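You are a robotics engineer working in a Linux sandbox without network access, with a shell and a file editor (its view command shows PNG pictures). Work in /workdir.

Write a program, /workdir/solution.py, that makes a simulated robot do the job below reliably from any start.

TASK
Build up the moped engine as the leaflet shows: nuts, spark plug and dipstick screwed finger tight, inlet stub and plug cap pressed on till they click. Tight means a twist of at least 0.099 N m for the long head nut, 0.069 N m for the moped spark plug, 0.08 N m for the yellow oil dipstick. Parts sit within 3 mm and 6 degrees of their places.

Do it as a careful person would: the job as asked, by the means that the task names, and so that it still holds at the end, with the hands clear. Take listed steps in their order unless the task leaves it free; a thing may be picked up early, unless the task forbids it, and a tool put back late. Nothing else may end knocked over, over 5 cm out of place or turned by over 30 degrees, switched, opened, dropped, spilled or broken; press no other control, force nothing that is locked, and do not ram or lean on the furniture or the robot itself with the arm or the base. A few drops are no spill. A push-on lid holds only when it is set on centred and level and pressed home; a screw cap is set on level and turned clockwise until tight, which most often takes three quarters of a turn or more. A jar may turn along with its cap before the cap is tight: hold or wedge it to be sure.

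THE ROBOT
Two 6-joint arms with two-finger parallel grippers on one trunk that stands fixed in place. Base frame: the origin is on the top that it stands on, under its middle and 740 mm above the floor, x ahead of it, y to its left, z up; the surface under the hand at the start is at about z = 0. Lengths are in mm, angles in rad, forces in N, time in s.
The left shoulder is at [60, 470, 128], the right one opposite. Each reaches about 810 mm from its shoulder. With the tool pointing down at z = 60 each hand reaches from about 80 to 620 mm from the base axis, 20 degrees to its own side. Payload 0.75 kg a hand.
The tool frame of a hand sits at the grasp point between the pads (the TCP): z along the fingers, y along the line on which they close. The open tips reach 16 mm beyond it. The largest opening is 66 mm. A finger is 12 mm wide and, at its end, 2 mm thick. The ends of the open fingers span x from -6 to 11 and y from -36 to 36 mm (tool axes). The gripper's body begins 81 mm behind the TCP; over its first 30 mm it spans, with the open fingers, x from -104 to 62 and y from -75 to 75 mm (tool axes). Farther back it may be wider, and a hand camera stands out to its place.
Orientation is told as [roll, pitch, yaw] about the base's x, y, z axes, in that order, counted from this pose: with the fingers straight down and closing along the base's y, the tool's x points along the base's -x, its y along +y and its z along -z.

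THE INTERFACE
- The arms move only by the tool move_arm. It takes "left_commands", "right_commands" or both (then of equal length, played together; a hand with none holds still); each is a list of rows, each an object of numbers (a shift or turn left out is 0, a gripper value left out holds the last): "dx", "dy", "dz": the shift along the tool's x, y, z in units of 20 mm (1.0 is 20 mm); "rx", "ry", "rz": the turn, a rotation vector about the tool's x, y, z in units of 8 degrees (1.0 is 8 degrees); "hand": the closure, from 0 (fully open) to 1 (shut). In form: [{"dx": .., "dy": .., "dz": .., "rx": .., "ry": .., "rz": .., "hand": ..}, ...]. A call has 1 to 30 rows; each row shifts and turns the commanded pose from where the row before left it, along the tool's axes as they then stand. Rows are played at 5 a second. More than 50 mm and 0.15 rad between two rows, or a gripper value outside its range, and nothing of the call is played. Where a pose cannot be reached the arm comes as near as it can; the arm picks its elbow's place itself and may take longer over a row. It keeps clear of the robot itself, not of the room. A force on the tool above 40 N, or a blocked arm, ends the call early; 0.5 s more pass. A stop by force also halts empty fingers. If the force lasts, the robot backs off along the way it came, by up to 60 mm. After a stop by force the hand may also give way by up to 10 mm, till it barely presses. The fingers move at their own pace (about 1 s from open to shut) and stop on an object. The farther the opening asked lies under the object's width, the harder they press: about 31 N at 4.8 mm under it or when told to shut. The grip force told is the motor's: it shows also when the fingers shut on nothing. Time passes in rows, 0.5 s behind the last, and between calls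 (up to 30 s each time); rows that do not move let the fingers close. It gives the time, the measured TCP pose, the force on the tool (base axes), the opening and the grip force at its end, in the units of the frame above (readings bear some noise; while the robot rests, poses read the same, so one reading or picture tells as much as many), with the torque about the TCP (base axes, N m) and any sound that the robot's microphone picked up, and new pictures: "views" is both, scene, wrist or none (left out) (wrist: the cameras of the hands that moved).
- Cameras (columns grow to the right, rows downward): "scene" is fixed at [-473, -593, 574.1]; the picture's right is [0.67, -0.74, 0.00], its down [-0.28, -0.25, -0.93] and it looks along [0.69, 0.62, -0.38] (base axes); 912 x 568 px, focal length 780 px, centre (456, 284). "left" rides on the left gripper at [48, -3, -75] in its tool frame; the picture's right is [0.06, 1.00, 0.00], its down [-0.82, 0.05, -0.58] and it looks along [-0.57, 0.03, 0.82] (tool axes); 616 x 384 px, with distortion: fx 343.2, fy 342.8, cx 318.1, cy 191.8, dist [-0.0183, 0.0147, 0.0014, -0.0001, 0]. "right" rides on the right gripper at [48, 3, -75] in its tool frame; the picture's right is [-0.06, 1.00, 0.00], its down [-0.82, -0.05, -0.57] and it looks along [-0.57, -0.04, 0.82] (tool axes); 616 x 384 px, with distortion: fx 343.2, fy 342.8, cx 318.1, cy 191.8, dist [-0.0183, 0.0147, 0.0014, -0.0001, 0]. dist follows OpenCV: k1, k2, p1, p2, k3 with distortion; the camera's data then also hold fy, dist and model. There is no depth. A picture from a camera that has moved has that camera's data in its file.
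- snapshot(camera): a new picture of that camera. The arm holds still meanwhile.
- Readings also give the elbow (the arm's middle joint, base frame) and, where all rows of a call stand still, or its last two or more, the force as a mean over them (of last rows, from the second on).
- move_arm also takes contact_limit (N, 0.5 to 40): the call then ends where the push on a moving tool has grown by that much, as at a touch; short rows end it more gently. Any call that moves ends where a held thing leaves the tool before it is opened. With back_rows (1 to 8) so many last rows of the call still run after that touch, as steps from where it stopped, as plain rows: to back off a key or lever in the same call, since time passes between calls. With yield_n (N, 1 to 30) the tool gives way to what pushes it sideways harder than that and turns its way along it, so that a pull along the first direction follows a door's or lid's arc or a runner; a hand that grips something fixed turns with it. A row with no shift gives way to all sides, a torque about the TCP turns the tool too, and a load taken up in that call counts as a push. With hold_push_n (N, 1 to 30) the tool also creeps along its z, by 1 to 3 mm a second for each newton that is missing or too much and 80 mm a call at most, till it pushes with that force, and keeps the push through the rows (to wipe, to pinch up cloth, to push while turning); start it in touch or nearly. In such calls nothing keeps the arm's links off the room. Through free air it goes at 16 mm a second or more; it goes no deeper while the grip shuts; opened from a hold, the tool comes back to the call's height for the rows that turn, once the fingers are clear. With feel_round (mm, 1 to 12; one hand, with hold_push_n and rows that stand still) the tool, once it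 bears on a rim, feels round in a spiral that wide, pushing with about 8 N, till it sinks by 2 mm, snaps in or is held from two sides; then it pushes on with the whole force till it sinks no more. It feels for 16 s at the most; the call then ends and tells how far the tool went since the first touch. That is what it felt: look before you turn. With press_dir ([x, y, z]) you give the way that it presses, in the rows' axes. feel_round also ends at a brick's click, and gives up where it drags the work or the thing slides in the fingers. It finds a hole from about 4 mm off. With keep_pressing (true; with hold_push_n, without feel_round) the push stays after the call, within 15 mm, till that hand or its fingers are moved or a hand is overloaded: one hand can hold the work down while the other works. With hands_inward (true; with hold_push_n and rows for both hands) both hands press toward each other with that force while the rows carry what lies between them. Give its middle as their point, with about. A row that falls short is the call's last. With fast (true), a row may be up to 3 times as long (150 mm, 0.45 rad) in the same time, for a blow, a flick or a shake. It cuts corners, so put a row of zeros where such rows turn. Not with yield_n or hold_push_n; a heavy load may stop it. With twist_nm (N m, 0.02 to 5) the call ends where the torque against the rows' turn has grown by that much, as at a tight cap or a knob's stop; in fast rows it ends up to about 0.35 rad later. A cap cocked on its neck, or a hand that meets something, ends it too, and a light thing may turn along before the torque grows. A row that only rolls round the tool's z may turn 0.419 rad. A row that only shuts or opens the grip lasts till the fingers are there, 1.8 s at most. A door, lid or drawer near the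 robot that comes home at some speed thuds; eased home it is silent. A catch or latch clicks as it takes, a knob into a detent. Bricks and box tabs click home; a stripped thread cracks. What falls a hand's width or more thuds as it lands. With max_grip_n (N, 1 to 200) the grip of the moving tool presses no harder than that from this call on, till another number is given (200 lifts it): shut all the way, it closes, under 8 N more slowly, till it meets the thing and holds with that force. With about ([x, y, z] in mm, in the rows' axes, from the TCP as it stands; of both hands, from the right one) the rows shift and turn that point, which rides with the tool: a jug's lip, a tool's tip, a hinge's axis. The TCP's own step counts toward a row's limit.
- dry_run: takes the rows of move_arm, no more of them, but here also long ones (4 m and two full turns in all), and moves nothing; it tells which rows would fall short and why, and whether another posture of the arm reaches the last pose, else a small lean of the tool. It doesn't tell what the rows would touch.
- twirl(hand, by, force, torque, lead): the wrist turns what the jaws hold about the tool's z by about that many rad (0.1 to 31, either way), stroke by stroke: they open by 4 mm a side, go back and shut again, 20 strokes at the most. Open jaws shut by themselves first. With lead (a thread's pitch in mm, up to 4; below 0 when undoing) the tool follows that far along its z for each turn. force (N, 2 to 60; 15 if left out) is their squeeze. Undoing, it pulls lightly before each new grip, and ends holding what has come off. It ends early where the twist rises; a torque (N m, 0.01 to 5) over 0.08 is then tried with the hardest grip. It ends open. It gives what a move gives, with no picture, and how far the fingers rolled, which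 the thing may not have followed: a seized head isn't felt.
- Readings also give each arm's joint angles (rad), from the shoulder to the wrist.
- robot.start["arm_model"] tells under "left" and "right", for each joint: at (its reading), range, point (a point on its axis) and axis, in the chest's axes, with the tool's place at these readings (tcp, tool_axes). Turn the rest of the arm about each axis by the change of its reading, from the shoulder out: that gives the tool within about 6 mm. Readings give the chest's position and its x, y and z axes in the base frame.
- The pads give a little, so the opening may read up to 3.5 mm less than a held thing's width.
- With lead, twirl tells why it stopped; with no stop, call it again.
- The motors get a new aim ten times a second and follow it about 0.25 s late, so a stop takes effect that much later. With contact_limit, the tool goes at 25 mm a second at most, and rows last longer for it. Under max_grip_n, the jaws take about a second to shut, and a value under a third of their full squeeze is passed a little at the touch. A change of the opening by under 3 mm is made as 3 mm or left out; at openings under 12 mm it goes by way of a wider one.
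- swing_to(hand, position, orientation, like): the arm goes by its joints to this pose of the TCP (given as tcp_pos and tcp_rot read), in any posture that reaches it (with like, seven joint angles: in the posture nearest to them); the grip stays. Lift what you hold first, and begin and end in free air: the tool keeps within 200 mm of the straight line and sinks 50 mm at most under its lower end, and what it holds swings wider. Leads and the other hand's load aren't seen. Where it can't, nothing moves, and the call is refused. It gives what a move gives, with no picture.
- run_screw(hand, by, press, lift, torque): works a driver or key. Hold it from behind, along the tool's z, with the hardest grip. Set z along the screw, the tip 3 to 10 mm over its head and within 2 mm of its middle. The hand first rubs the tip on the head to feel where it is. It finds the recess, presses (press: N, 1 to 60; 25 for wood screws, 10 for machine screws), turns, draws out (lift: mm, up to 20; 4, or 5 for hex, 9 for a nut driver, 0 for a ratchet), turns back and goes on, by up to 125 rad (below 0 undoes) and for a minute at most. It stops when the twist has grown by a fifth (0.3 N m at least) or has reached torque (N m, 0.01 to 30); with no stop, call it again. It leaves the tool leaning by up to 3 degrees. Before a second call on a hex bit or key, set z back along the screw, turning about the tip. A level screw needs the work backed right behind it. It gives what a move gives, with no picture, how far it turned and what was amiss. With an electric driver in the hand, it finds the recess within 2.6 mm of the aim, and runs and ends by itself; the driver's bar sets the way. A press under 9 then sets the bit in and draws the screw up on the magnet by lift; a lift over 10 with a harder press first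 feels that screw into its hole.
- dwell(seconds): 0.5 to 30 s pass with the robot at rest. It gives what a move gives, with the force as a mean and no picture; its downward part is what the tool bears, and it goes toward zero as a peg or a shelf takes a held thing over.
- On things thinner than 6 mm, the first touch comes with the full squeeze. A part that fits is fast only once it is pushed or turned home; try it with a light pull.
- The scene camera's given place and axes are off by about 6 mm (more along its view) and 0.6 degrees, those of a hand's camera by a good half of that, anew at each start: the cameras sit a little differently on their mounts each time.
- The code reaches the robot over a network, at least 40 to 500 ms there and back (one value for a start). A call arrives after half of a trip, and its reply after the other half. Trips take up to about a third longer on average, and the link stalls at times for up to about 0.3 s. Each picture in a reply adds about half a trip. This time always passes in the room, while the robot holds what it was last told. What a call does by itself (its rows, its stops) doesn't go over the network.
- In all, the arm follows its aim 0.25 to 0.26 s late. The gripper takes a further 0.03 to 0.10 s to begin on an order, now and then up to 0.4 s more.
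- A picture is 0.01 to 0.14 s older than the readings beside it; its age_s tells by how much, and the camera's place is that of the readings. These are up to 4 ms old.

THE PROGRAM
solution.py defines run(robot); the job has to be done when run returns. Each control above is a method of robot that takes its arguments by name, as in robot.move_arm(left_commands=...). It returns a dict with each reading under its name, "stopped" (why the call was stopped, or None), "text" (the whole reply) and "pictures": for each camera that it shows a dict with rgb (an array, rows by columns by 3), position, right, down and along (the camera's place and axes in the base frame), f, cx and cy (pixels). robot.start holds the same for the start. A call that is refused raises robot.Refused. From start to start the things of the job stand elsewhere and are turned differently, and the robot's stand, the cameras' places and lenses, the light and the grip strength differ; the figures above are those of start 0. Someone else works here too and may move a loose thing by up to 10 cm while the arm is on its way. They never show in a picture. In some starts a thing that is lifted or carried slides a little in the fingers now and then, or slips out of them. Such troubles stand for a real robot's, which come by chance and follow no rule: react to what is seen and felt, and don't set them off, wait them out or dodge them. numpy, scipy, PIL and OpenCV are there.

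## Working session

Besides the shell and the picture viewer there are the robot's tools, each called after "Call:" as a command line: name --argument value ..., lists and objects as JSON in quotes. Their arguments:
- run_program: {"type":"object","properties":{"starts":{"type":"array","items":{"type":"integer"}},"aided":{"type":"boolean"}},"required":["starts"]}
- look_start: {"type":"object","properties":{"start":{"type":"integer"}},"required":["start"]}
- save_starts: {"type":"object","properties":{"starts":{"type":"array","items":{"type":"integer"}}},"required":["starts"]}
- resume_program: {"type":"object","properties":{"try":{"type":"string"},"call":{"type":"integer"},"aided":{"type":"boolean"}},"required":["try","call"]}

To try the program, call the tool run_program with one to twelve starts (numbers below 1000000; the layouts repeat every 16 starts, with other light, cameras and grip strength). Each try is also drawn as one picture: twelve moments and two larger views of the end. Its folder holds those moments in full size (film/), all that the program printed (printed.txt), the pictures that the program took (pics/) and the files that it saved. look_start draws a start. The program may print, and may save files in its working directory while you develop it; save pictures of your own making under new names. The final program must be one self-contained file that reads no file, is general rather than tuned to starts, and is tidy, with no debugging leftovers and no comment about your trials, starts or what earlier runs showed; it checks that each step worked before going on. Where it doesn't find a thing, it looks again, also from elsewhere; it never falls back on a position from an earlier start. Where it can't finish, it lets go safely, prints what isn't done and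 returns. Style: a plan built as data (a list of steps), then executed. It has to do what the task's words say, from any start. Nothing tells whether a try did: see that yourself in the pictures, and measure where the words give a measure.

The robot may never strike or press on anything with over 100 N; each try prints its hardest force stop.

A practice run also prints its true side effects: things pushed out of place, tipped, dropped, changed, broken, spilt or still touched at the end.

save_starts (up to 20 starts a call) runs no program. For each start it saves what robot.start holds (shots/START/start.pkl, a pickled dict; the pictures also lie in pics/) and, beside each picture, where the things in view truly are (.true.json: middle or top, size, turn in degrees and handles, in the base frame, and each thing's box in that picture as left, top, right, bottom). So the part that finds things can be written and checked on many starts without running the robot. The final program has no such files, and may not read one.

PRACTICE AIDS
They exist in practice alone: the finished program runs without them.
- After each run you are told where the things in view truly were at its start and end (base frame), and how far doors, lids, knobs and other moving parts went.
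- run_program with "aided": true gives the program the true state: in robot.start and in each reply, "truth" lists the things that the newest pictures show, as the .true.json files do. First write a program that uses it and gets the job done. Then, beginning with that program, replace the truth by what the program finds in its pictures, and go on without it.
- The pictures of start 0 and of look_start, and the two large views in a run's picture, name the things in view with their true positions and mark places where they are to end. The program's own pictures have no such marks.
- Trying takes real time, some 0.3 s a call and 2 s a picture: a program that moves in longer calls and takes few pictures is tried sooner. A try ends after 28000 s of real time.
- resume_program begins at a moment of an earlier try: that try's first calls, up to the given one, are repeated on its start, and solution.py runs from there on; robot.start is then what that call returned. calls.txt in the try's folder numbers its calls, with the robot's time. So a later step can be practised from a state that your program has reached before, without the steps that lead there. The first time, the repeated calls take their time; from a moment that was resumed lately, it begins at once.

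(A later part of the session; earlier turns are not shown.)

```bash
cd /workdir && cat src/65_grips.py src/68_plan.py src/70_choice.py src/90_run.py
```

```text
# ------------------------------------------------------------------- grips

class Waist:
    """A level z of a part at which the fingers can close on a certain width.

    headings are those, in degrees, along which they can close (None: any), or with lengthwise they close along
    the part's axis. out is how far the place lies off that axis, and off where it is to lie along the tool's x.
    """

    def __init__(self, z, width, headings=None, out=0.0, off=PAD, lengthwise=False):
        self.z, self.width, self.out, self.off = z, width, out, off
        self.round, self.lengthwise = headings is None, lengthwise
        self.angles = np.radians(range(0, 180, 15) if self.round else headings)


class Holds:
    """How a kind of part is held: with the fingertips down to the waist top to mount it, at a low waist to
    hand it over, and at a spare one to get it out of a corner.

    stands tells that it can be left upright on the table, and leans by how many degrees the hand may lean to
    mount it. squeeze and weight are in N.
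    """

    def __init__(self, top, low=(), spare=(), stands=True, leans=(0,), squeeze=200, weight=0.0):
        self.top, self.low, self.waists = top, low, [*low, *spare]
        self.stands, self.leans, self.squeeze, self.weight = stands, np.radians(leans), squeeze, weight


HOLDS = {
    REED: Holds(Waist(33, 25.8), [Waist(18, 27, [0]), Waist(22, 19, [90])], [Waist(39, 25.8)],
                stands=False, leans=(0, 20, -20, 32, -32, 44, -44)),
    STUB: Holds(Waist(17, 36), [Waist(6, 36)], [Waist(25, 36), Waist(16, 31.7, lengthwise=True)], squeeze=8),
    DIPSTICK: Holds(Waist(34, 11.4, [90], off=0), [Waist(18, 14.2)],
                    [Waist(30, 27.4), Waist(41, 11.4, [90]), Waist(41, 23.4, [0]), Waist(12, 5.6)], stands=False),
    BASE_GASKET: Holds(Waist(-3, 61, [0, 90])),
    HEAD_GASKET: Holds(Waist(-3, 61, [0, 90])),
    BARREL: Holds(Waist(52, 22.4, [0, 90, 180, 270], out=34.8), weight=2.0),
    HEAD: Holds(Waist(18, 30.8, [90]), weight=1.0),
    WASHER: Holds(Waist(-3, 16.8)),
    NUT: Holds(Waist(15, 14, [30, 90, 150], off=0), [Waist(4, 14.5)], [Waist(13.5, 14.5), Waist(13.5, 26.6, lengthwise=True)]),
    PLUG: Holds(Waist(40, 11.6, off=0), [Waist(22, 22)], [Waist(42, 11.6)]),
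    CAP: Holds(Waist(24, 19), [Waist(9, 19)],
               [Waist(22, 19), Waist(33, 19), Waist(46, 11.6), Waist(25.8, 51.7, lengthwise=True)]),
}


class Grip:
    """A hold at a waist of a part, with the fingertips depth beyond the point at; T is the tool in the part's frame."""

    def __init__(self, waist, at, approach, closing, depth):
        self.waist, self.width, self.at, self.depth = waist, waist.width, at, depth
        across = np.cross(closing, approach)
        self.T = pose(at - waist.off * across - (TIP - depth) * approach, np.c_[across, closing, approach])

    def shallower(self):
        """This grip, and the same with the fingertips ever less deep."""
        yield self
        for depth in (7, 5.5, 4, 3):
            if depth < self.depth and self.depth > 4:
                yield Grip(self.waist, self.at, self.T[:3, 2], self.T[:3, 1], depth)


@lru_cache(maxsize=None)
def top_grips(kind):
    waist = HOLDS[kind].top
    return [Grip(waist, Z * (waist.z + 4 + 3 * abs(lean)) + waist.out * heading(a), exp(heading(a) * lean) @ -Z, side * heading(a), 4)
            for lean in HOLDS[kind].leans for a in waist.angles for side in (1, -1)]


def other_grips(kind, T):
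    """The grips at other waists that come down on a part at pose T."""
    up = T[2, :3]
    for waist in HOLDS[kind].waists:
        for closing in [Z] if waist.lengthwise else map(heading, waist.angles + np.arctan2(-up[0], up[1]) * waist.round):
            if abs(up @ closing) < 0.52:
                down = -unit(up - (up @ closing) * closing)
                for lean in np.radians(range(-48, 49, 12)):
                    approach = exp(closing * lean) @ down
                    yield from (Grip(waist, Z * waist.z, approach, side * closing, 9) for side in (1, -1))


def ends_of(kind, T):
    """The pose of a part, and for one whose ends are alike also that with its ends changed over."""
    return [T, T @ shift(z=27) @ turn(X, np.pi)] if kind is NUT else [T]


def spun_like(kind, T, like):
    """T turned about its own z to lie as like does, where that makes next to no difference to the part."""
    return frame(T[:3, 3], T[:3, 2], like[:3, 0]) if kind.turns in (0, 6) else T


def at_rest(kind, T):
    """T set level, and down on what it lies on, where it is off by no more than an error of measurement."""
    if angle_between(T[:3, 2], Z) < (12 if kind is WASHER else 5) * DEG:
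        T = frame(apply(T, kind.shape.middle), Z, T[:3, 0]) @ pose(-kind.shape.middle)
    lowest = apply(T, kind.shape.corners)[:, 2].min()
    floor = min(kind.floors, key=lambda z: abs(z - lowest))
    return shift(z=floor - lowest if abs(floor - lowest) < 2 or lowest < 0 else 0) @ T


def comfort(arm, T):
    """How well the arm reaches T: at most 0, and minus infinity if it does not."""
    q = arm.joints(T)
    if q is None:
        return -np.inf
    cramped = np.maximum(0.45 - np.minimum(q - JOINT_LOW, JOINT_HIGH - q), 0)
    return -8 * (cramped ** 2).sum() - 0.05 * q[5] ** 2 - 0.3 * q[3] ** 2


def widest_room(space, T, width):
    """The room that fingers about to close on this width have on both their sides, and the opening for it."""
    return max((min(margin, space.clearance(T, hand_clouds(opening))), opening)
               for margin in (6, 4, 2.5) for opening in [min(round(width + 2 * margin), round(WIDEST))])


# ---------------------------------------------------------------- the plan

class Step:
    """One part to be mounted, with its underside at this place of the engine's frame.

    It meets its guide, the thing that it is lined up with, at the height entry above that place, and is lowered
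    to the height drop. There it is let go, pressed home, or screwed down to a twist on a thread of this pitch.
    """

    def __init__(self, kind, place, entry, drop=0.0, guide=ENGINE, fixing="lay", pitch=0.0, twist=0.0):
        self.kind, self.seat, self.entry, self.drop, self.guide = kind, pose(place), entry, drop, guide
        self.fixing, self.pitch, self.twist = fixing, pitch, twist
        self.turns = kind.turns if fixing == "lay" and kind.turns else 24


PLAN = [
    Step(REED, (0, POCKET, 66), entry=24),
    Step(STUB, (0, POCKET, 96), entry=15, guide=REED, fixing="press"),
    Step(DIPSTICK, (0, FILLER, 75), entry=26, drop=5, fixing="screw", pitch=1.5, twist=0.08),
    Step(BASE_GASKET, (0, 0, 100), entry=110, drop=28),
    Step(BARREL, (0, 0, 102), entry=108),
    Step(HEAD_GASKET, (0, 0, 172), entry=38, drop=4),
    Step(HEAD, (0, 0, 174), entry=36),
    *(Step(WASHER, (x, y, 195), entry=15, drop=3) for x, y in STUDS),
    *(Step(NUT, (x, y, 198), entry=12, drop=6, fixing="screw", pitch=1.0, twist=0.099) for x, y in STUDS),
    Step(PLUG, (0, 0, 178), entry=11, drop=5, guide=HEAD, fixing="screw", pitch=1.25, twist=0.069),
    Step(CAP, (0, 0, 220), entry=16, guide=PLUG, fixing="press"),
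]


# ------------------------------------------------------ choosing how to move

HOVER = 8.0
STANDOFF = 32.0


def best_seat(arm, step, engine, held, opening, space, needed=0.0):
    """The turn of the step's seat at which this hold suits the arm best, with a score, or None."""
    options = []
    for k in range(step.turns):
        seat = engine.T @ step.seat @ turn(Z, 2 * np.pi * k / step.turns)
        low, high = (seat @ shift(z=height) @ inv(held) for height in (step.drop, step.entry + HOVER + 4))
        score = comfort(arm, low) + comfort(arm, high)
        if score > -np.inf:
            room = space.clearance(shift(z=2) @ low, hand_clouds(round(opening)))
            if room > needed:
                options.append((score + min(room, 8) / 3, seat))
    return max(options, key=lambda option: option[0], default=None)


def mounting_grips(arm, step, engine, space):
    """The grips with which the arm can mount the step's part."""
    def fits(grip):
        return best_seat(arm, step, engine, inv(grip.T), min(grip.width + 8, WIDEST), space, 1) is not None

    grips = top_grips(step.kind)
    return grips * fits(grips[0]) if step.turns > 4 else list(filter(fits, grips))


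def meeting(giver, taker, kind, held, width, grips, space, tries=400):
    """Where in the air the taker can take over the part: its pose, the end taken and one of the grips; or None."""
    giving = inv(held)
    hand = Space([(hand_shape(round(width)), giving), (hand_shape(round(width + 10)), giving @ shift(z=-10))], table=False)
    grips = [(min(hand.clearance(end @ grip.T @ shift(z=-back), hand_clouds(round(grip.width + 12))) for back in (0, 25)), end, grip)
             for end in ends_of(kind, np.eye(4)) for grip in grips
             if grip.T[2, 2] < -0.99 and grip.T[:3, 2] @ end[:3, :3].T @ giving[:3, 2] < 0.5]
    grips = sorted((option for option in grips if option[0] > 1), key=lambda option: -option[0])[:8]
    random, options = np.random.default_rng(0), []
    for k in range(tries * bool(grips)):
        room, end, grip = grips[k % len(grips)]
        taking = end @ grip.T
        between = frame(taking[:3, 3], giving[:3, 2] - taking[:3, 2], giving[:3, 2] + taking[:3, 2] + giving[:3, 0] / 50)
        place = frame(random.uniform((150, -120, 170), (300, 120, 360)), Y * SIDE[taker.hand], -Z)
        T = nudge(place, random.normal(0, (0, 0, 0, 0.3, 0.45, 0.5))) @ inv(between)
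        score = comfort(giver, T @ giving) + comfort(taker, T @ taking)
        if score > -np.inf:
            options.append((score + comfort(taker, T @ taking @ shift(z=-45)) + min(room, 4) / 4 - T[2, 3] / 500, T, end, grip))
    for score, T, end, grip in sorted(options, key=lambda option: -option[0])[:20]:
        tools = (T @ giving, T @ giving @ shift(z=-50), T @ end @ grip.T, T @ end @ grip.T @ shift(z=-45))
        if score > -5 and all(space.clearance(tool, hand_clouds(30)) > 20 for tool in tools):
            return T, end, grip
    return None


def parking(arm, picked, space):
    """A pose on the table, in reach of both arms, at which the arm can leave its load much as it was picked."""
    shape, axis = arm.load.kind.shape, picked[:3, 2]
    tilt = angle_between(axis, Z)
    squared = turn(np.cross(Z, axis), np.round(tilt / (np.pi / 2)) * np.pi / 2 - tilt) if abs(axis[2]) < 0.9999 else np.eye(4)
    spots = [(min(space.free_round(x, y), 70) / 12 + sum(comfort(a, tool_at((x, y, 40))) for a in arm.team.values())
              - norm((x - 160, y + 30 * SIDE[arm.hand])) / 100, x, y) for x in range(80, 330, 12) for y in range(-120, 121, 12)]
    for lying, (_, x, y) in product((squared @ picked, picked), sorted(spots, reverse=True)[:30]):
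        lowest = min(apply(lying, shape.corners)[:, 2].min(), apply(lying @ inv(arm.held), Z * (TIP + 1.5))[2])
        lying, options = pose(-apply(lying, shape.middle) * (1, 1, 0) - Z * lowest) @ lying, []
        for yaw in np.radians(range(0, 360, 30)):
            T = shift(x, y) @ turn(Z, yaw) @ lying
            tool = T @ inv(arm.held)
            score = comfort(arm, tool) + comfort(arm, shift(z=STANDOFF) @ tool)
            if score > -np.inf and space.leeway(arm, shift(z=8) @ tool, hand_clouds(round(arm.width + 12))) > 4:
                options.append((score, T))
        if options:
            return max(options, key=lambda option: option[0])[1]
    raise Trouble("there is no room to put a part down")


def best_pick(part, final, space, bare):
    """The score, arm, grip, opening and pose of the part with which it gets to its seat most surely.

    final gives each arm's mounting grips; space holds all but the part, and bare only what is mounted.
    Best is a grip that can mount the part; next come a part that is left upright or handed over to be taken
    again, and last one that is laid aside as it is.
    """
    kind, holds, options, best = part.kind, HOLDS[part.kind], [], (-np.inf,)
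    own = Space([(kind.shape, np.eye(4))], table=False)
    for T in ends_of(kind, part.T):
        for grip in [*top_grips(kind), *other_grips(kind, T)]:
            tool = T @ grip.T
            for arm in final if tool[2, 2] < -0.6 else ():
                ease = comfort(arm, tool) - 4 * (1 + tool[2, 2]) - 6 * tool[2, 1] ** 2
                ease -= sum(1 + 2 * (norm(gap(tool, missed)[3:]) < 10 * DEG) for who, missed in part.misses if who is arm)
                if grip.waist is holds.top:
                    ease -= (grip.T[2, 2] > -0.99) + (0 if grip in final[arm] else 3 if holds.stands else 20)
                else:
                    ease -= 4 if final[arm.other] and grip.waist in holds.low else 10
                if ease > -np.inf:
                    options.append((ease, arm, T, grip))
    for ease, arm, T, deepest in sorted(options, key=lambda option: -option[0]):
        if ease < best[0]:
            break
        top = deepest.waist is holds.top
        grip = next((grip for grip in deepest.shallower()
                     if space.clearance(T @ grip.T @ shift(z=-4.5 * top), hand_clouds(round(grip.width + 4))) > 0.3
                     and (top or own.clearance(grip.T, hand_clouds(round(grip.width + 2))) > -0.3)), None)
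        if grip:
            room, opening = widest_room(space, T @ grip.T @ shift(z=-4 - 4 * top), grip.width)
            before = T @ grip.T @ shift(z=-STANDOFF)
            score = ease + comfort(arm, before) - max(4 - room, 0) ** 2 / 3 - max(5.5 - grip.depth, 0) / 2 * (not top)
            if grip.waist.z < 0 and space.clearance(T @ grip.T, hand_clouds(round(grip.width))) < 2:
                score -= 2
            if not top and min(own.clearance(grip.T @ shift(x), hand_clouds(round(grip.width + 2))) for x in (-2, 2)) < -0.3:
                score -= 1.5
            if score > best[0] and space.clearance(before, hand_clouds(opening)) > 1 and space.leeway(arm, T @ grip.T, []) > 2:
                if final[arm.other] and grip.waist in holds.low and \
                        not meeting(arm, arm.other, kind, inv(grip.T), grip.width, final[arm.other], bare, 100):
                    score -= 6
                if score > best[0]:
                    best = score, arm, grip, opening, T
    return best if len(best) > 1 else None


# ------------------------------------------------------------------ the job

ATTEMPTS = 7


def back_off(bench, step, part):
    """After a trouble: gets the hands into free air. A part that is not on its guide is put down, if it is small or askew."""
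    seat = bench.engine.T @ step.seat
    if part.lost and part.seat is None and norm((part.middle - seat[:3, 3])[:2]) < 60:
        part.seat, part.fitter = seat, bench.nearest_arm(seat[:3, 3])
    for arm in sorted(bench.arms.values(), key=lambda arm: bool(arm.load)):
        if arm.load and part.guided:
            leave(arm, step)
        elif arm.load:
            if part.seat is not None:
                arm.go(shift(z=max(step.entry + HOVER - height_over(part.seat, arm), 0)) @ arm.tool, free=False)
                part.seat = None
            bench.retire(arm.other)
            arm.look()
            check_hold(bench, arm, closely=True)
            if part.kind.small or askew(arm, 3.5, 3.5 * DEG):
                park(bench, arm)
        else:
            if arm.opening == 0:
                arm.set_fingers(arm.width + 10)
            if bench.space(arm).clearance(arm.tool, carried(arm)) < 8:
                arm.go(arm.tool @ shift(z=-STANDOFF), free=False)


def succeeds(action, *arguments):
    try:
        action(*arguments)
    except Trouble as trouble:
        print(f"Trouble: {trouble}.")
        return False
    return True


def make_room(bench, step):
    """Sets aside those parts for a step that the earlier steps would box in."""
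    final, built = final_grips(bench, step), [(s.kind.shape, bench.engine.T @ s.seat) for s in PLAN[:PLAN.index(step)]]
    for part in [thing for thing in bench.things if thing.kind is step.kind]:
        for _ in range(3):
            now, later = pick_for(bench, part, final), pick_for(bench, part, final, built)
            if not now or later and later[0] > now[0] - 1.4:
                break
            if not succeeds(lambda: park(bench, fetch(bench, part, final))):
                succeeds(back_off, bench, step, part)


def carry_out(bench, step):
    """Works at a step until it is done, or has failed too often."""
    part = choose_part(bench, step)
    for _ in range(ATTEMPTS):
        unseen = part.lost and part.seat is not None
        if not unseen and not succeeds(mount, bench, step, part):
            succeeds(back_off, bench, step, part)
        in_hand = any(arm.load for arm in bench.arms.values())
        if part.seat is not None and not in_hand and succeeds(check_mounted, bench, step, part):
            return
    raise Trouble(f"the {step.kind.name} could not be mounted")


def stand_down(bench, arm):
    """Puts down what the hand still holds, and takes the hand away."""
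    if arm.load:
        park(bench, arm)
    bench.retire(arm)


def run(robot):
    bench, left = Bench(robot), list(PLAN)
    if succeeds(bench.survey) or succeeds(bench.survey, 25):
        for step in {step.kind: step for step in reversed(PLAN[1:]) if step.kind.small}.values():
            make_room(bench, step)
        while left and succeeds(carry_out, bench, left[0]):
            left.pop(0)
    for arm in bench.arms.values():
        succeeds(stand_down, bench, arm)
    print("Not done: " + ", ".join(step.kind.name for step in left) + "." if left else "The engine is built up.")
```

```bash
cd /workdir && cat src/85_mount.py src/30_arm.py
```

```text
# ---------------------------------------------------------------- mounting

WRIST_FRICTION = 0.04
HARD_DOWN = 0.25


def guide_of(bench, step):
    return next(thing for thing in bench.things if thing.kind is step.guide and thing.mounted)


def line_up(bench, arm, step):
    """Looks at the step's guide with the part in hand, and gives the part's seat."""
    bench.retire(arm.other)
    found = best_seat(arm, step, bench.engine, arm.held, min(arm.width + 10, WIDEST), bench.space(arm))
    if found is None:
        park(bench, arm)
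        raise Trouble(f"the {step.kind.name} cannot be brought to its seat")
    seat, guide = found[1], guide_of(bench, step)
    mouth = apply(inv(guide.T) @ seat, Z * step.entry)
    shape = guide.kind.shape.around(mouth, 30 if step.kind.small else 75)
    hover = seat @ shift(z=step.entry) @ inv(arm.held)
    asides = [(-12, 0), (15, 40), (15, -40)] if step.kind.small else [(0, 0), (0, 85), (0, -85), (40, 0)]
    poses = [shift(z=height) @ hover @ turn(Z, roll * DEG) @ shift(x, y)
             for height in (16, 30, 45) for roll in (0, 35, -35, 70, -70) for x, y in asides]
    views = bench.look_from(arm, poses, shape, guide.T, guide, 3 if step.kind.small else 2,
                            mouth + circle(9, 2, n=12) if step.kind.small else None)
    T = fit(shape, guide.T, views, (1.5, 1.5, 1, 0.004, 0.004, 0.015), 6.0, bench.screens(arm, guide, arm.load), pivot=mouth)[0]
    return T @ inv(guide.T) @ seat


def height_over(seat, arm):
    return apply(inv(seat), arm.load.T[:3, 3])[2]


def sunk(step, part):
    """How far the whole underside of the part lies below the mouth of its guide."""
    corners = step.kind.shape.corners
    return step.entry - apply(inv(part.seat) @ part.T, corners[corners[:, 2] < 0.5])[:, 2].max()


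def enter(bench, arm, step, seat):
    """Brings the part onto its guide; where it bears on the rim, it is led round in circles until it sinks."""
    def tool(height, aside=0.0):
        return seat @ pose(Z * (step.entry + height) + aside) @ inv(arm.held)

    def check(closely=False):
        check_hold(bench, arm, closely)
        if step.kind.small and askew(arm, 5, 10 * DEG):
            raise Trouble(f"the {step.kind.name} sits askew in the fingers")

    part = arm.load
    come_down(bench, arm, tool(HOVER))
    check(closely=step.kind.small)
    part.seat, part.fitter, part.fast, arm.heard, held = seat, arm, False, "", arm.held
    arm.go(tool(4))
    arm.settle(tool(4))
    for radius in (0, 1.5, 3):
        angles = np.radians(range(0, 420, 60)) if radius else []
        arm.go(*(tool(-8, radius * heading(a)) for a in angles), tool(-8), pace=1 if radius else 0.6, free=False, look=True)
        check()
        part.guided = sunk(step, part) > 3.3
        if part.guided:
            return
        if not step.kind.small and differs(arm, held, 4, 4 * DEG):
            break
    raise Trouble(f"the {step.kind.name} does not go in")


def take_again(bench, step, part):
    """Takes hold of a part that is on its guide but not home, and gives the arm."""
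    space, final = Space(screens_of(bench.others(part))), final_grips(bench, step)
    part.seat = frame(part.seat[:3, 3], part.seat[:3, 2], part.T[:3, 0])
    rise = apply(inv(part.seat), part.T[:3, 3])[2]
    options = [(comfort(arm, part.T @ grip.T) + min(room, 4) / 2 + (arm is part.fitter), arm, grip, opening)
               for arm in final for grip in final[arm]
               for room, opening in [widest_room(space, part.seat @ shift(z=step.drop + 2) @ grip.T, grip.width)]]
    _, arm, grip, opening = max(options, key=lambda option: option[0])
    bench.retire(arm.other)
    arm.set_fingers(opening)
    bench.travel(arm, part.T @ grip.T @ shift(z=-max(STANDOFF, step.entry - rise)))
    arm.hold(part, grip, close_on(arm, part, part.T, grip))
    return arm


def lower(arm, step):
    arm.go(arm.load.seat @ shift(z=step.drop - 2.5) @ inv(arm.held), pace=0.6, free=False)


def leave(arm, step):
    """Lets go of the part on its guide, and draws the hand up and away."""
    arm.go(arm.tool, free=False)
    let_go(arm, back=max(STANDOFF, step.entry - step.drop), margin=4)


def clicked(arm):
    return "snap" in arm.heard or "click" in arm.heard


def press(arm, step, part):
    """Presses the part home, ever harder, and tells whether it clicked."""
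    arm.set_fingers(0)
    for push in (8, 14, 20, 25, 30, 34, 38, 42):
        arm.go(part.seat @ inv(arm.held), push=-Z * push)
        if clicked(arm) or arm.wrench[2] > 31 or height_over(part.seat, arm) < -7:
            break
    arm.go(arm.tool, free=False)
    return clicked(arm)


def screw(arm, step, part):
    """Turns the part down stroke by stroke, and tells whether it got tight."""
    waist, corners, notch, seat = arm.grip.waist, step.kind.shape.corners, 2 * np.pi / step.kind.turns, part.seat
    widest = 2 * norm(corners[corners[:, 2] > waist.z, :2], axis=1).max()
    height = np.clip(height_over(seat, arm), 0, step.drop + 1)

    def grip_anew(back, off=0.0):
        arm.go(arm.tool, free=False)
        arm.release()
        arm.set_fingers(widest + (20 if back else 9))
        if back:
            arm.roll(-back)
        arm.go(frame(apply(seat, Z * (max(height, 0) + waist.z + TIP)), -seat[:3, 2], arm.tool[:3, 0]) @ shift(-off))
        arm.set_fingers(0)
        if not waist.width - 5 < arm.width < widest + 4:
            raise Trouble(f"the {step.kind.name} is not between the fingers")

    def tighten():
        """Turns on in small steps, through the rising twist, until the part is hard down or the fingers slip."""
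        twists = []
        for _ in range(2):
            grip_anew(notch * (arm.q[5] > 2.3), PAD)
            for _ in range(11):
                arm.roll(0.04, off=PAD)
                twists.append(arm.wrench[5] - WRIST_FRICTION)
                if twists[-1] > HARD_DOWN:
                    return True
            if np.mean(sorted(twists)[-4:]) < 0.8 * step.twist:
                return False
        return np.mean(sorted(twists)[-6:]) > 1.3 * step.twist

    while height > -2.5 * step.pitch:
        angle = 2.85 - arm.q[5]
        advance = step.pitch * angle / (2 * np.pi)
        arm.go(arm.tool, push=-3 * Z)
        start = arm.q[5]
        stopped = arm.roll(angle, advance, twist_nm=0.8 * step.twist)["stopped"]
        height -= max(advance * (arm.q[5] - start) / angle, 0.3)
        if (stopped or arm.wrench[5] - WRIST_FRICTION > step.twist) and tighten():
            return True
        grip_anew((arm.q[5] + 2.85) // notch * notch)
    return False


FIXINGS = {"press": press, "screw": screw}


def sits(bench, step, part):
    """Looks at a part that was lowered to its seat, notes where it is, and tells whether it sits there."""
    kind, seat, arm = step.kind, part.seat, part.fitter
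    part.T = seated = seat if step.fixing == "lay" else frame(seat[:3, 3], seat[:3, 2], part.T[:3, 0])
    part.lost = False
    views, screens = bench.inspect(arm, part), bench.screens(arm, part)

    def look_for(starts, spread):
        return best_fit(kind, [fit(kind.shape, T, views, spread, 6.0, screens) for T in starts], views, screens)

    turns = np.arange(0, 2 * np.pi / kind.turns - 0.01, 0.35) if step.fixing == "screw" else [0]
    T, merit = look_for((seated @ shift(z=z) @ turn(Z, spin) for z in (0, 3.5, 7) for spin in turns), (1.5, 1.5, 2, 0.04, 0.04, 0.2))
    off = apply(inv(seat), T[:3, 3])
    if merit > 0.8 * CREDIBLE and norm(off[:2]) < 3 and off[2] < 2.8 and angle_between(T[:3, 2], seat[:3, 2]) < 5 * DEG:
        part.T = frame(T[:3, 3], seat[:3, 2], T[:3, 0])
        return True
    tilts = (0.22, 0.45) if kind.height < 4 else (0.27,) * kind.small
    leans = [np.eye(4)] + [turn(heading(k * np.pi / 4), tilt) for k in range(8) for tilt in tilts]
    starts = [T] + [seated @ shift(z=z) @ lean for z in np.arange(4, step.entry + 5, 4) for lean in leans]
    T, merit = look_for(starts, (2, 2, 3, 0.15, 0.15, 0.3))
    part.T, part.lost = (T, False) if merit > CREDIBLE else (seated, True)
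    return False


def on_guide(step, part):
    off = apply(inv(part.seat), part.T[:3, 3])
    return norm(off[:2]) < 4 and sunk(step, part) > 0 and angle_between(part.T[:3, 2], Z) < (30 if step.kind.height < 4 else 10) * DEG


def check_mounted(bench, step, part):
    """Raises Trouble unless the part is on its seat and fast; notes where it is instead."""
    if not sits(bench, step, part):
        if part.lost:
            bench.locate(part.fitter, part)
        part.guided, part.fast = on_guide(step, part), False
        if not part.guided:
            part.seat = None
        raise Trouble(f"the {step.kind.name} does not sit on its seat")
    part.guided = True
    if step.fixing in FIXINGS and not part.fast:
        raise Trouble(f"the {step.kind.name} is not fast")
    part.mounted = True


def mount(bench, step, part):
    """One go at getting the part onto its seat and fast."""
    if part.guided:
        arm = take_again(bench, step, part)
    else:
        arm = bring(bench, step, part)
        enter(bench, arm, step, line_up(bench, arm, step))
        if step.fixing in FIXINGS and askew(arm, 2.5, 3.5 * DEG):
            lower(arm, step)
            leave(arm, step)
            arm = take_again(bench, step, part)
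    lower(arm, step)
    if step.fixing in FIXINGS:
        part.fast |= FIXINGS[step.fixing](arm, step, part)
    leave(arm, step)


# -------------------------------------------------------------------- arms

WIDEST = 66.0
TIP = 16.0
PAD = 3.3
TICK = 1.5e-3
WANDER, WANDER_LENGTH = np.repeat([1.0, 3.5e-3], 3), 20.0


class Trouble(Exception):
    """Something did not work out; the step at hand may be tried again."""


def read_pose(reply, hand):
    R = Rotation.from_euler("xyz", reply[hand + "_tcp_rot"]).as_matrix()
    return pose(reply[hand + "_tcp_pos"], R) @ DOWN


def camera_pose(picture):
    return frame(picture["position"], picture["along"], np.asarray(picture["right"]))


def joints_near(hand, T, q):
    """Joint angles for T that lie next to q."""
    q = q.copy()
    for _ in range(5):
        J, error = jacobian(hand, q), gap(forward(hand, q), T)
        J[3:] *= 200
        error[3:] *= 200
        q += np.linalg.solve(J.T @ J + 4 * np.eye(6), J.T @ error)
    return q


class Lag:
    """A Kalman filter for how far the joints stay behind their aims.

    Its state is each joint's sag and friction, and a wander of the whole aim that changes as the aim travels.
    """

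    def __init__(self, hand):
        self.hand = hand
        self.value = np.r_[0, -14, -9, 0, 0, 0, 5, 11, 9, 3.5, 3, 4, np.zeros(6)] * 1e-3
        self.doubt = np.diag(np.r_[[3e-3] * 6, [1.5e-3] * 6, WANDER] ** 2)

    @property
    def friction(self):
        return self.value[6:12]

    def terms(self, q, way):
        """The shoulder's sag grows with the arm's reach."""
        reach = UPPER_ARM[0] * np.cos(q[1]) + UPPER_ARM[2] * np.sin(q[1]) + FOREARM * np.sin(q[1] + q[2])
        return np.c_[np.diag([1, (reach - 110) / 240, 1, 1, 1, 1]), np.diag(way * np.ones(6)), -inv(jacobian(self.hand, q))]

    def lead(self, q, way=0):
        return self.terms(q, way) @ self.value

    def travel(self, distance):
        keep = np.r_[np.ones(12), np.full(6, np.exp(-distance / WANDER_LENGTH))]
        drift = np.array([0.3, 1, 1, 0.3, 0.3, 0.3] + [0.1] * 6) * 1e-4
        self.value *= keep
        self.doubt *= np.outer(keep, keep)
        self.doubt += np.diag(np.r_[drift ** 2 * distance, WANDER ** 2 * (1 - keep[12:] ** 2)])

    def learn(self, q, ahead, moved):
        """Takes note that the joints have moved so far, to q, and that their aims lie so far ahead."""
        strain = (ahead - self.lead(q)) / self.friction
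        slid = (np.abs(strain) > 1) | (np.abs(moved) > 0.7 * TICK) & (strain * np.sign(moved) > 0.2)
        slid &= np.abs(ahead - self.lead(q)) < 0.04
        H = self.terms(q, np.sign(strain))[slid]
        gain = self.doubt @ H.T @ inv(H @ self.doubt @ H.T + np.eye(len(H)) * TICK ** 2)
        self.value += gain @ (ahead[slid] - H @ self.value)
        self.value[6:12] = np.clip(self.friction, 1.5e-3, 16e-3)
        self.doubt -= gain @ H @ self.doubt


class Arm:
    """One arm. All poses given to it are true ones; it allows for its joints' offsets, sag and friction."""

    def __init__(self, robot, hand, team):
        self.robot, self.hand, self.team = robot, hand, team
        self.offsets, self.base, self.lag = np.zeros(6), np.eye(4), Lag(hand)
        self.opening, self.view, self.gains = WIDEST, None, np.ones(3, np.float32)
        self.load = self.grip = self.grasped = self.held = None
        self.burden, self.match, self.span, self.heard = 0.0, 0.0, 0.0, ""
        self.read(robot.start)
        self.aim = read_pose(robot.start, hand)
        self.mount = self.told_mount = inv(self.aim) @ camera_pose(robot.start["pictures"][hand])
        self.home = tool_at((270, 400 * SIDE[hand], 290))

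    @property
    def other(self):
        return next(arm for arm in self.team.values() if arm is not self)

    def tool_for(self, q):
        return self.base @ forward(self.hand, q + self.offsets)

    @property
    def tool(self):
        return self.tool_for(self.q)

    def joints(self, T, slack=0.0):
        """The joint readings that put the tool at T; None if it is out of reach, or the forearm would meet the stand."""
        q, (x, y, z) = inverse(self.hand, inv(self.base) @ T), apply(T, -Z * HAND)
        if q is None or y * SIDE[self.hand] < 90 and x < 106 - z / 3 - 100 * slack:
            return None
        q = q - self.offsets
        return q if (q > JOINT_LOW - slack).all() and (q < JOINT_HIGH + slack).all() else None

    def read(self, reply):
        q = np.array(reply[self.hand + "_joint angles"])[[0, 1, 3, 4, 5, 6]]
        q[[0, 3, 5]] *= -SIDE[self.hand]
        self.q = joints_near(self.hand, read_pose(reply, self.hand), q)
        self.width = reply[self.hand + "_gripper_width"]
        self.wrench = np.r_[reply[self.hand + "_ft_force"], reply[self.hand + "_wrist_torque"]]
        if self.load:
            self.load.T = self.tool @ self.held

    def call(self, name, **arguments):
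        try:
            reply = getattr(self.robot, name)(**arguments)
        except self.robot.Refused as refusal:
            raise Trouble(f"the robot refused: {refusal}") from None
        if name not in ("snapshot", "dry_run"):
            for arm in self.team.values():
                arm.read(reply)
        self.heard += f" {reply.get('heard', '')}".rstrip()
        picture = reply.get("pictures", {}).get(self.hand)
        if picture is not None:
            self.q = joints_near(self.hand, camera_pose(picture) @ inv(self.told_mount), self.q)
            self.view = View(self, picture)
        return reply

    def preview(self, T):
        """The view that the camera would have with the tool at T, but for its picture."""
        view = copy(self.view)
        view.q, view.width = self.joints(T), round(self.opening)
        view.place()
        return view

    def look(self):
        self.call("snapshot", camera=self.hand)
        return self.view

    def commands(self, steps):
        """The robot's rows for steps, each a change of pose in the tool's axes."""
        rows = [(*step[:3, 3] / 20, *log(step[:3, :3]) / (8 * DEG), 1 - self.opening / WIDEST) for step in steps]
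        return {self.hand + "_commands": [dict(zip(("dx", "dy", "dz", "rx", "ry", "rz", "hand"), map(float, row))) for row in rows]}

    def rows(self, steps, look=False, **options):
        """Plays steps, and raises Trouble if the arm or its load does not follow."""
        self.lag.travel(sum(norm(step[:3, 3]) + 100 * norm(log(step[:3, :3])) for step in steps))
        for i in range(0, len(steps), 30):
            views = "wrist" if look and i + 30 >= len(steps) else "none"
            reply = self.call("move_arm", **self.commands(steps[i:i + 30]), views=views, **options)
            why, part = reply["stopped"] or "short of its aim" * ("out of reach" in reply["text"]), self.load
            if why:
                self.anchor()
            if part and ("left the tool" in why or self.width < 1.5):
                self.release()
                part.lost = True
                raise Trouble(f"the {part.kind.name} slipped out of the fingers")
            if part and self.width < self.span - 5:
                self.span = self.width
                raise Trouble(f"the {part.kind.name} has slid in the fingers")
            if why and not ("twist_nm" in options and "torque" in why):
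                raise Trouble(f"the {self.hand} arm was {why}")
        return reply

    def play(self, aims, look=False, free=False, **options):
        """Runs through joint aims, one a row; free tells that the tool touches nothing."""
        steps, before = [], self.q
        for q in aims:
            start, way = self.aim, gap(self.aim, forward(self.hand, q))
            n = int(max(norm(way[:3]) / 48, norm(way[3:]) / 0.148)) + 1
            for t in np.arange(1, n + 1) / n:
                T = nudge(start, way * t)
                steps.append(inv(self.aim) @ T)
                self.aim = T
        reply = self.rows(steps, look, **options)
        if free:
            self.lag.learn(self.q, aims[-1] - self.q - self.give(self.q, Z * self.burden), self.q - before)
        return reply

    def give(self, q, force):
        """How far the joints' aims must lie beyond q for the tool to exert this force."""
        return jacobian(self.hand, q)[:3].T @ force / 1000 / STIFFNESS

    def aim_for(self, q, way=0):
        return q + self.lag.lead(q, way) + self.give(q, Z * self.burden)

    def anchor(self, T=None):
        """Makes the commanded pose a known one again: T as the readings tell it, else where the arm is."""
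        T = forward(self.hand, self.aim_for(self.q)) if T is None else T
        angles = Rotation.from_matrix(T[:3, :3] @ DOWN[:3, :3]).as_euler("xyz")
        try:
            self.call("swing_to", hand=self.hand, position=T[:3, 3].tolist(), orientation=angles.tolist())
        except Trouble:
            T = forward(self.hand, self.q)
        self.aim = T
        self.lag.travel(WANDER_LENGTH)

    def between(self, A, B, shares):
        """Poses on the way from A to B: the tool goes straight and turns as the joints would turn it."""
        qa, qb = (inverse(self.hand, inv(self.base) @ T) for T in (A, B))
        if qa is None or qb is None:
            raise Trouble("a pose is out of reach")
        return [pose(A[:3, 3] + (B[:3, 3] - A[:3, 3]) * t, (self.base @ forward(self.hand, qa + (qb - qa) * t))[:3, :3])
                for t in shares]

    def length(self, A, B):
        """The length of that way in mm, with turns counted in."""
        qa, qb = (inverse(self.hand, inv(self.base) @ T) for T in (A, B))
        if qa is None or qb is None:
            return np.inf
        turned = max(norm(gap(A, B)[3:]), abs(qb[5] - qa[5]) - abs(qb[0] - qa[0]), *np.abs(qb - qa)[1:5])
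        return max(norm(B[:3, 3] - A[:3, 3]), 300 * turned)

    def can_pass(self, stops):
        """Asks the robot whether it would follow the way through these stops."""
        shares = np.linspace(0, 1, 30 // len(stops) + 1)[1:]
        way = [self.joints(T, 0.5) for A, B in zip([self.tool] + stops, stops) for T in self.between(A, B, shares)]
        aims = [self.aim] + [forward(self.hand, self.aim_for(q)) for q in way if q is not None]
        return "short" not in self.call("dry_run", **self.commands(inv(A) @ B for A, B in zip(aims, aims[1:])))["text"]

    def go(self, *stops, look=False, pace=1.0, push=None, free=True):
        """Goes through the stops in straight lines, easing in and out of each.

        push is a force that the tool is to exert at the end; free tells that it touches nothing.
        """
        aims, start, q, lag = [], self.tool, self.q, self.lag
        for stop in stops:
            length = min(self.length(start, stop), 3000)
            t = np.linspace(0, 1, int(max(length / 33, np.sqrt(length) / 2.2) / pace) + 2)[1:]
            goals = [inverse(self.hand, inv(self.base) @ T) for T in self.between(start, stop, t * t * (3 - 2 * t))]
            if any(goal is None for goal in goals):
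                raise Trouble("the way is out of reach")
            goals = np.array(goals) - self.offsets
            steps = np.diff(np.r_[[q], goals], axis=0)
            moves = np.abs(steps).sum(0) > TICK
            lag.value[12:] *= np.exp(-length / WANDER_LENGTH)
            aims += [self.aim_for(goal, np.sign(step) * moves) for goal, step in zip(goals, steps)]
            start, q = stop, goals[-1]
        if push is not None:
            aims += [aims[-1] + self.give(q, push) * share for share in (0.33, 0.67, 1)]
        return self.play(aims + aims[-1:] * (4 if look else 1), look, free and push is None)

    def miss(self, T):
        """The gap to pose T of the tool's nose: the underside of its load, or else its fingertips."""
        nose = pose(self.held[:3, 3] if self.load else Z * TIP)
        return gap(self.tool @ nose, T @ nose)

    def inch(self, T, look=False, free=True):
        """One small correction toward T. Turning a joint back costs accuracy, so others stand in where they can."""
        weights, q = np.array([1, 1, 0.25, 30, 30, 30]), self.q
        J = jacobian(self.hand, q + self.offsets)
        J[:3] += np.cross(J[3:].T, self.tool[:3, :3] @ (self.held[:3, 3] if self.load else Z * TIP)).T
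        aim, error, options = joints_near(self.hand, self.aim, q), self.miss(T) * weights, []
        middle, levers = self.aim_for(q), norm(J[:3], axis=0) + 100
        for used in product((0, 1), repeat=6):
            A = J * weights[:, None] * used
            change = np.linalg.solve(A.T @ A + 100 * np.eye(6), A.T @ error)
            aims = np.where(used, middle + change + np.sign(change) * self.lag.friction, aim)
            options.append((norm(A @ change - error) ** 2 + 0.05 * norm((aims - aim) * levers), used, aims))
        return self.play([min(options)[2]] * 2, look, free)

    def settle(self, T, within=0.9, tries=3):
        """Corrects the tool's pose until its nose is that near to where it should be."""
        for _ in range(tries):
            if norm(self.miss(T) * (1, 1, 0.2, 20, 20, 20)) < within:
                break
            self.inch(T)

    def roll(self, angle, advance=0.0, off=0.0, **options):
        """Turns the hand clockwise, as it looks, about a line so far off its axis, while it advances along that."""
        count = int(abs(angle) / 0.41) + 1
        step = shift(off, 0, advance / count) @ turn(Z, angle / count) @ shift(-off)
        self.aim = self.aim @ np.linalg.matrix_power(step, count)
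        return self.rows([step] * count, **options)

    def set_fingers(self, opening, force=200, look=False):
        self.opening = float(np.clip(opening, 0, WIDEST))
        return self.rows([np.eye(4)] * 2, look, max_grip_n=force)

    def hold(self, part, grip, held):
        """Takes note that the fingers hold a part, with the pose held in the tool's frame."""
        self.load, self.grip, self.burden, self.match = part, grip, HOLDS[part.kind].weight, 0.0
        self.held, self.grasped, self.span = held, held, self.width
        part.T = self.tool @ held

    def release(self):
        self.load, self.burden = None, 0.0
```

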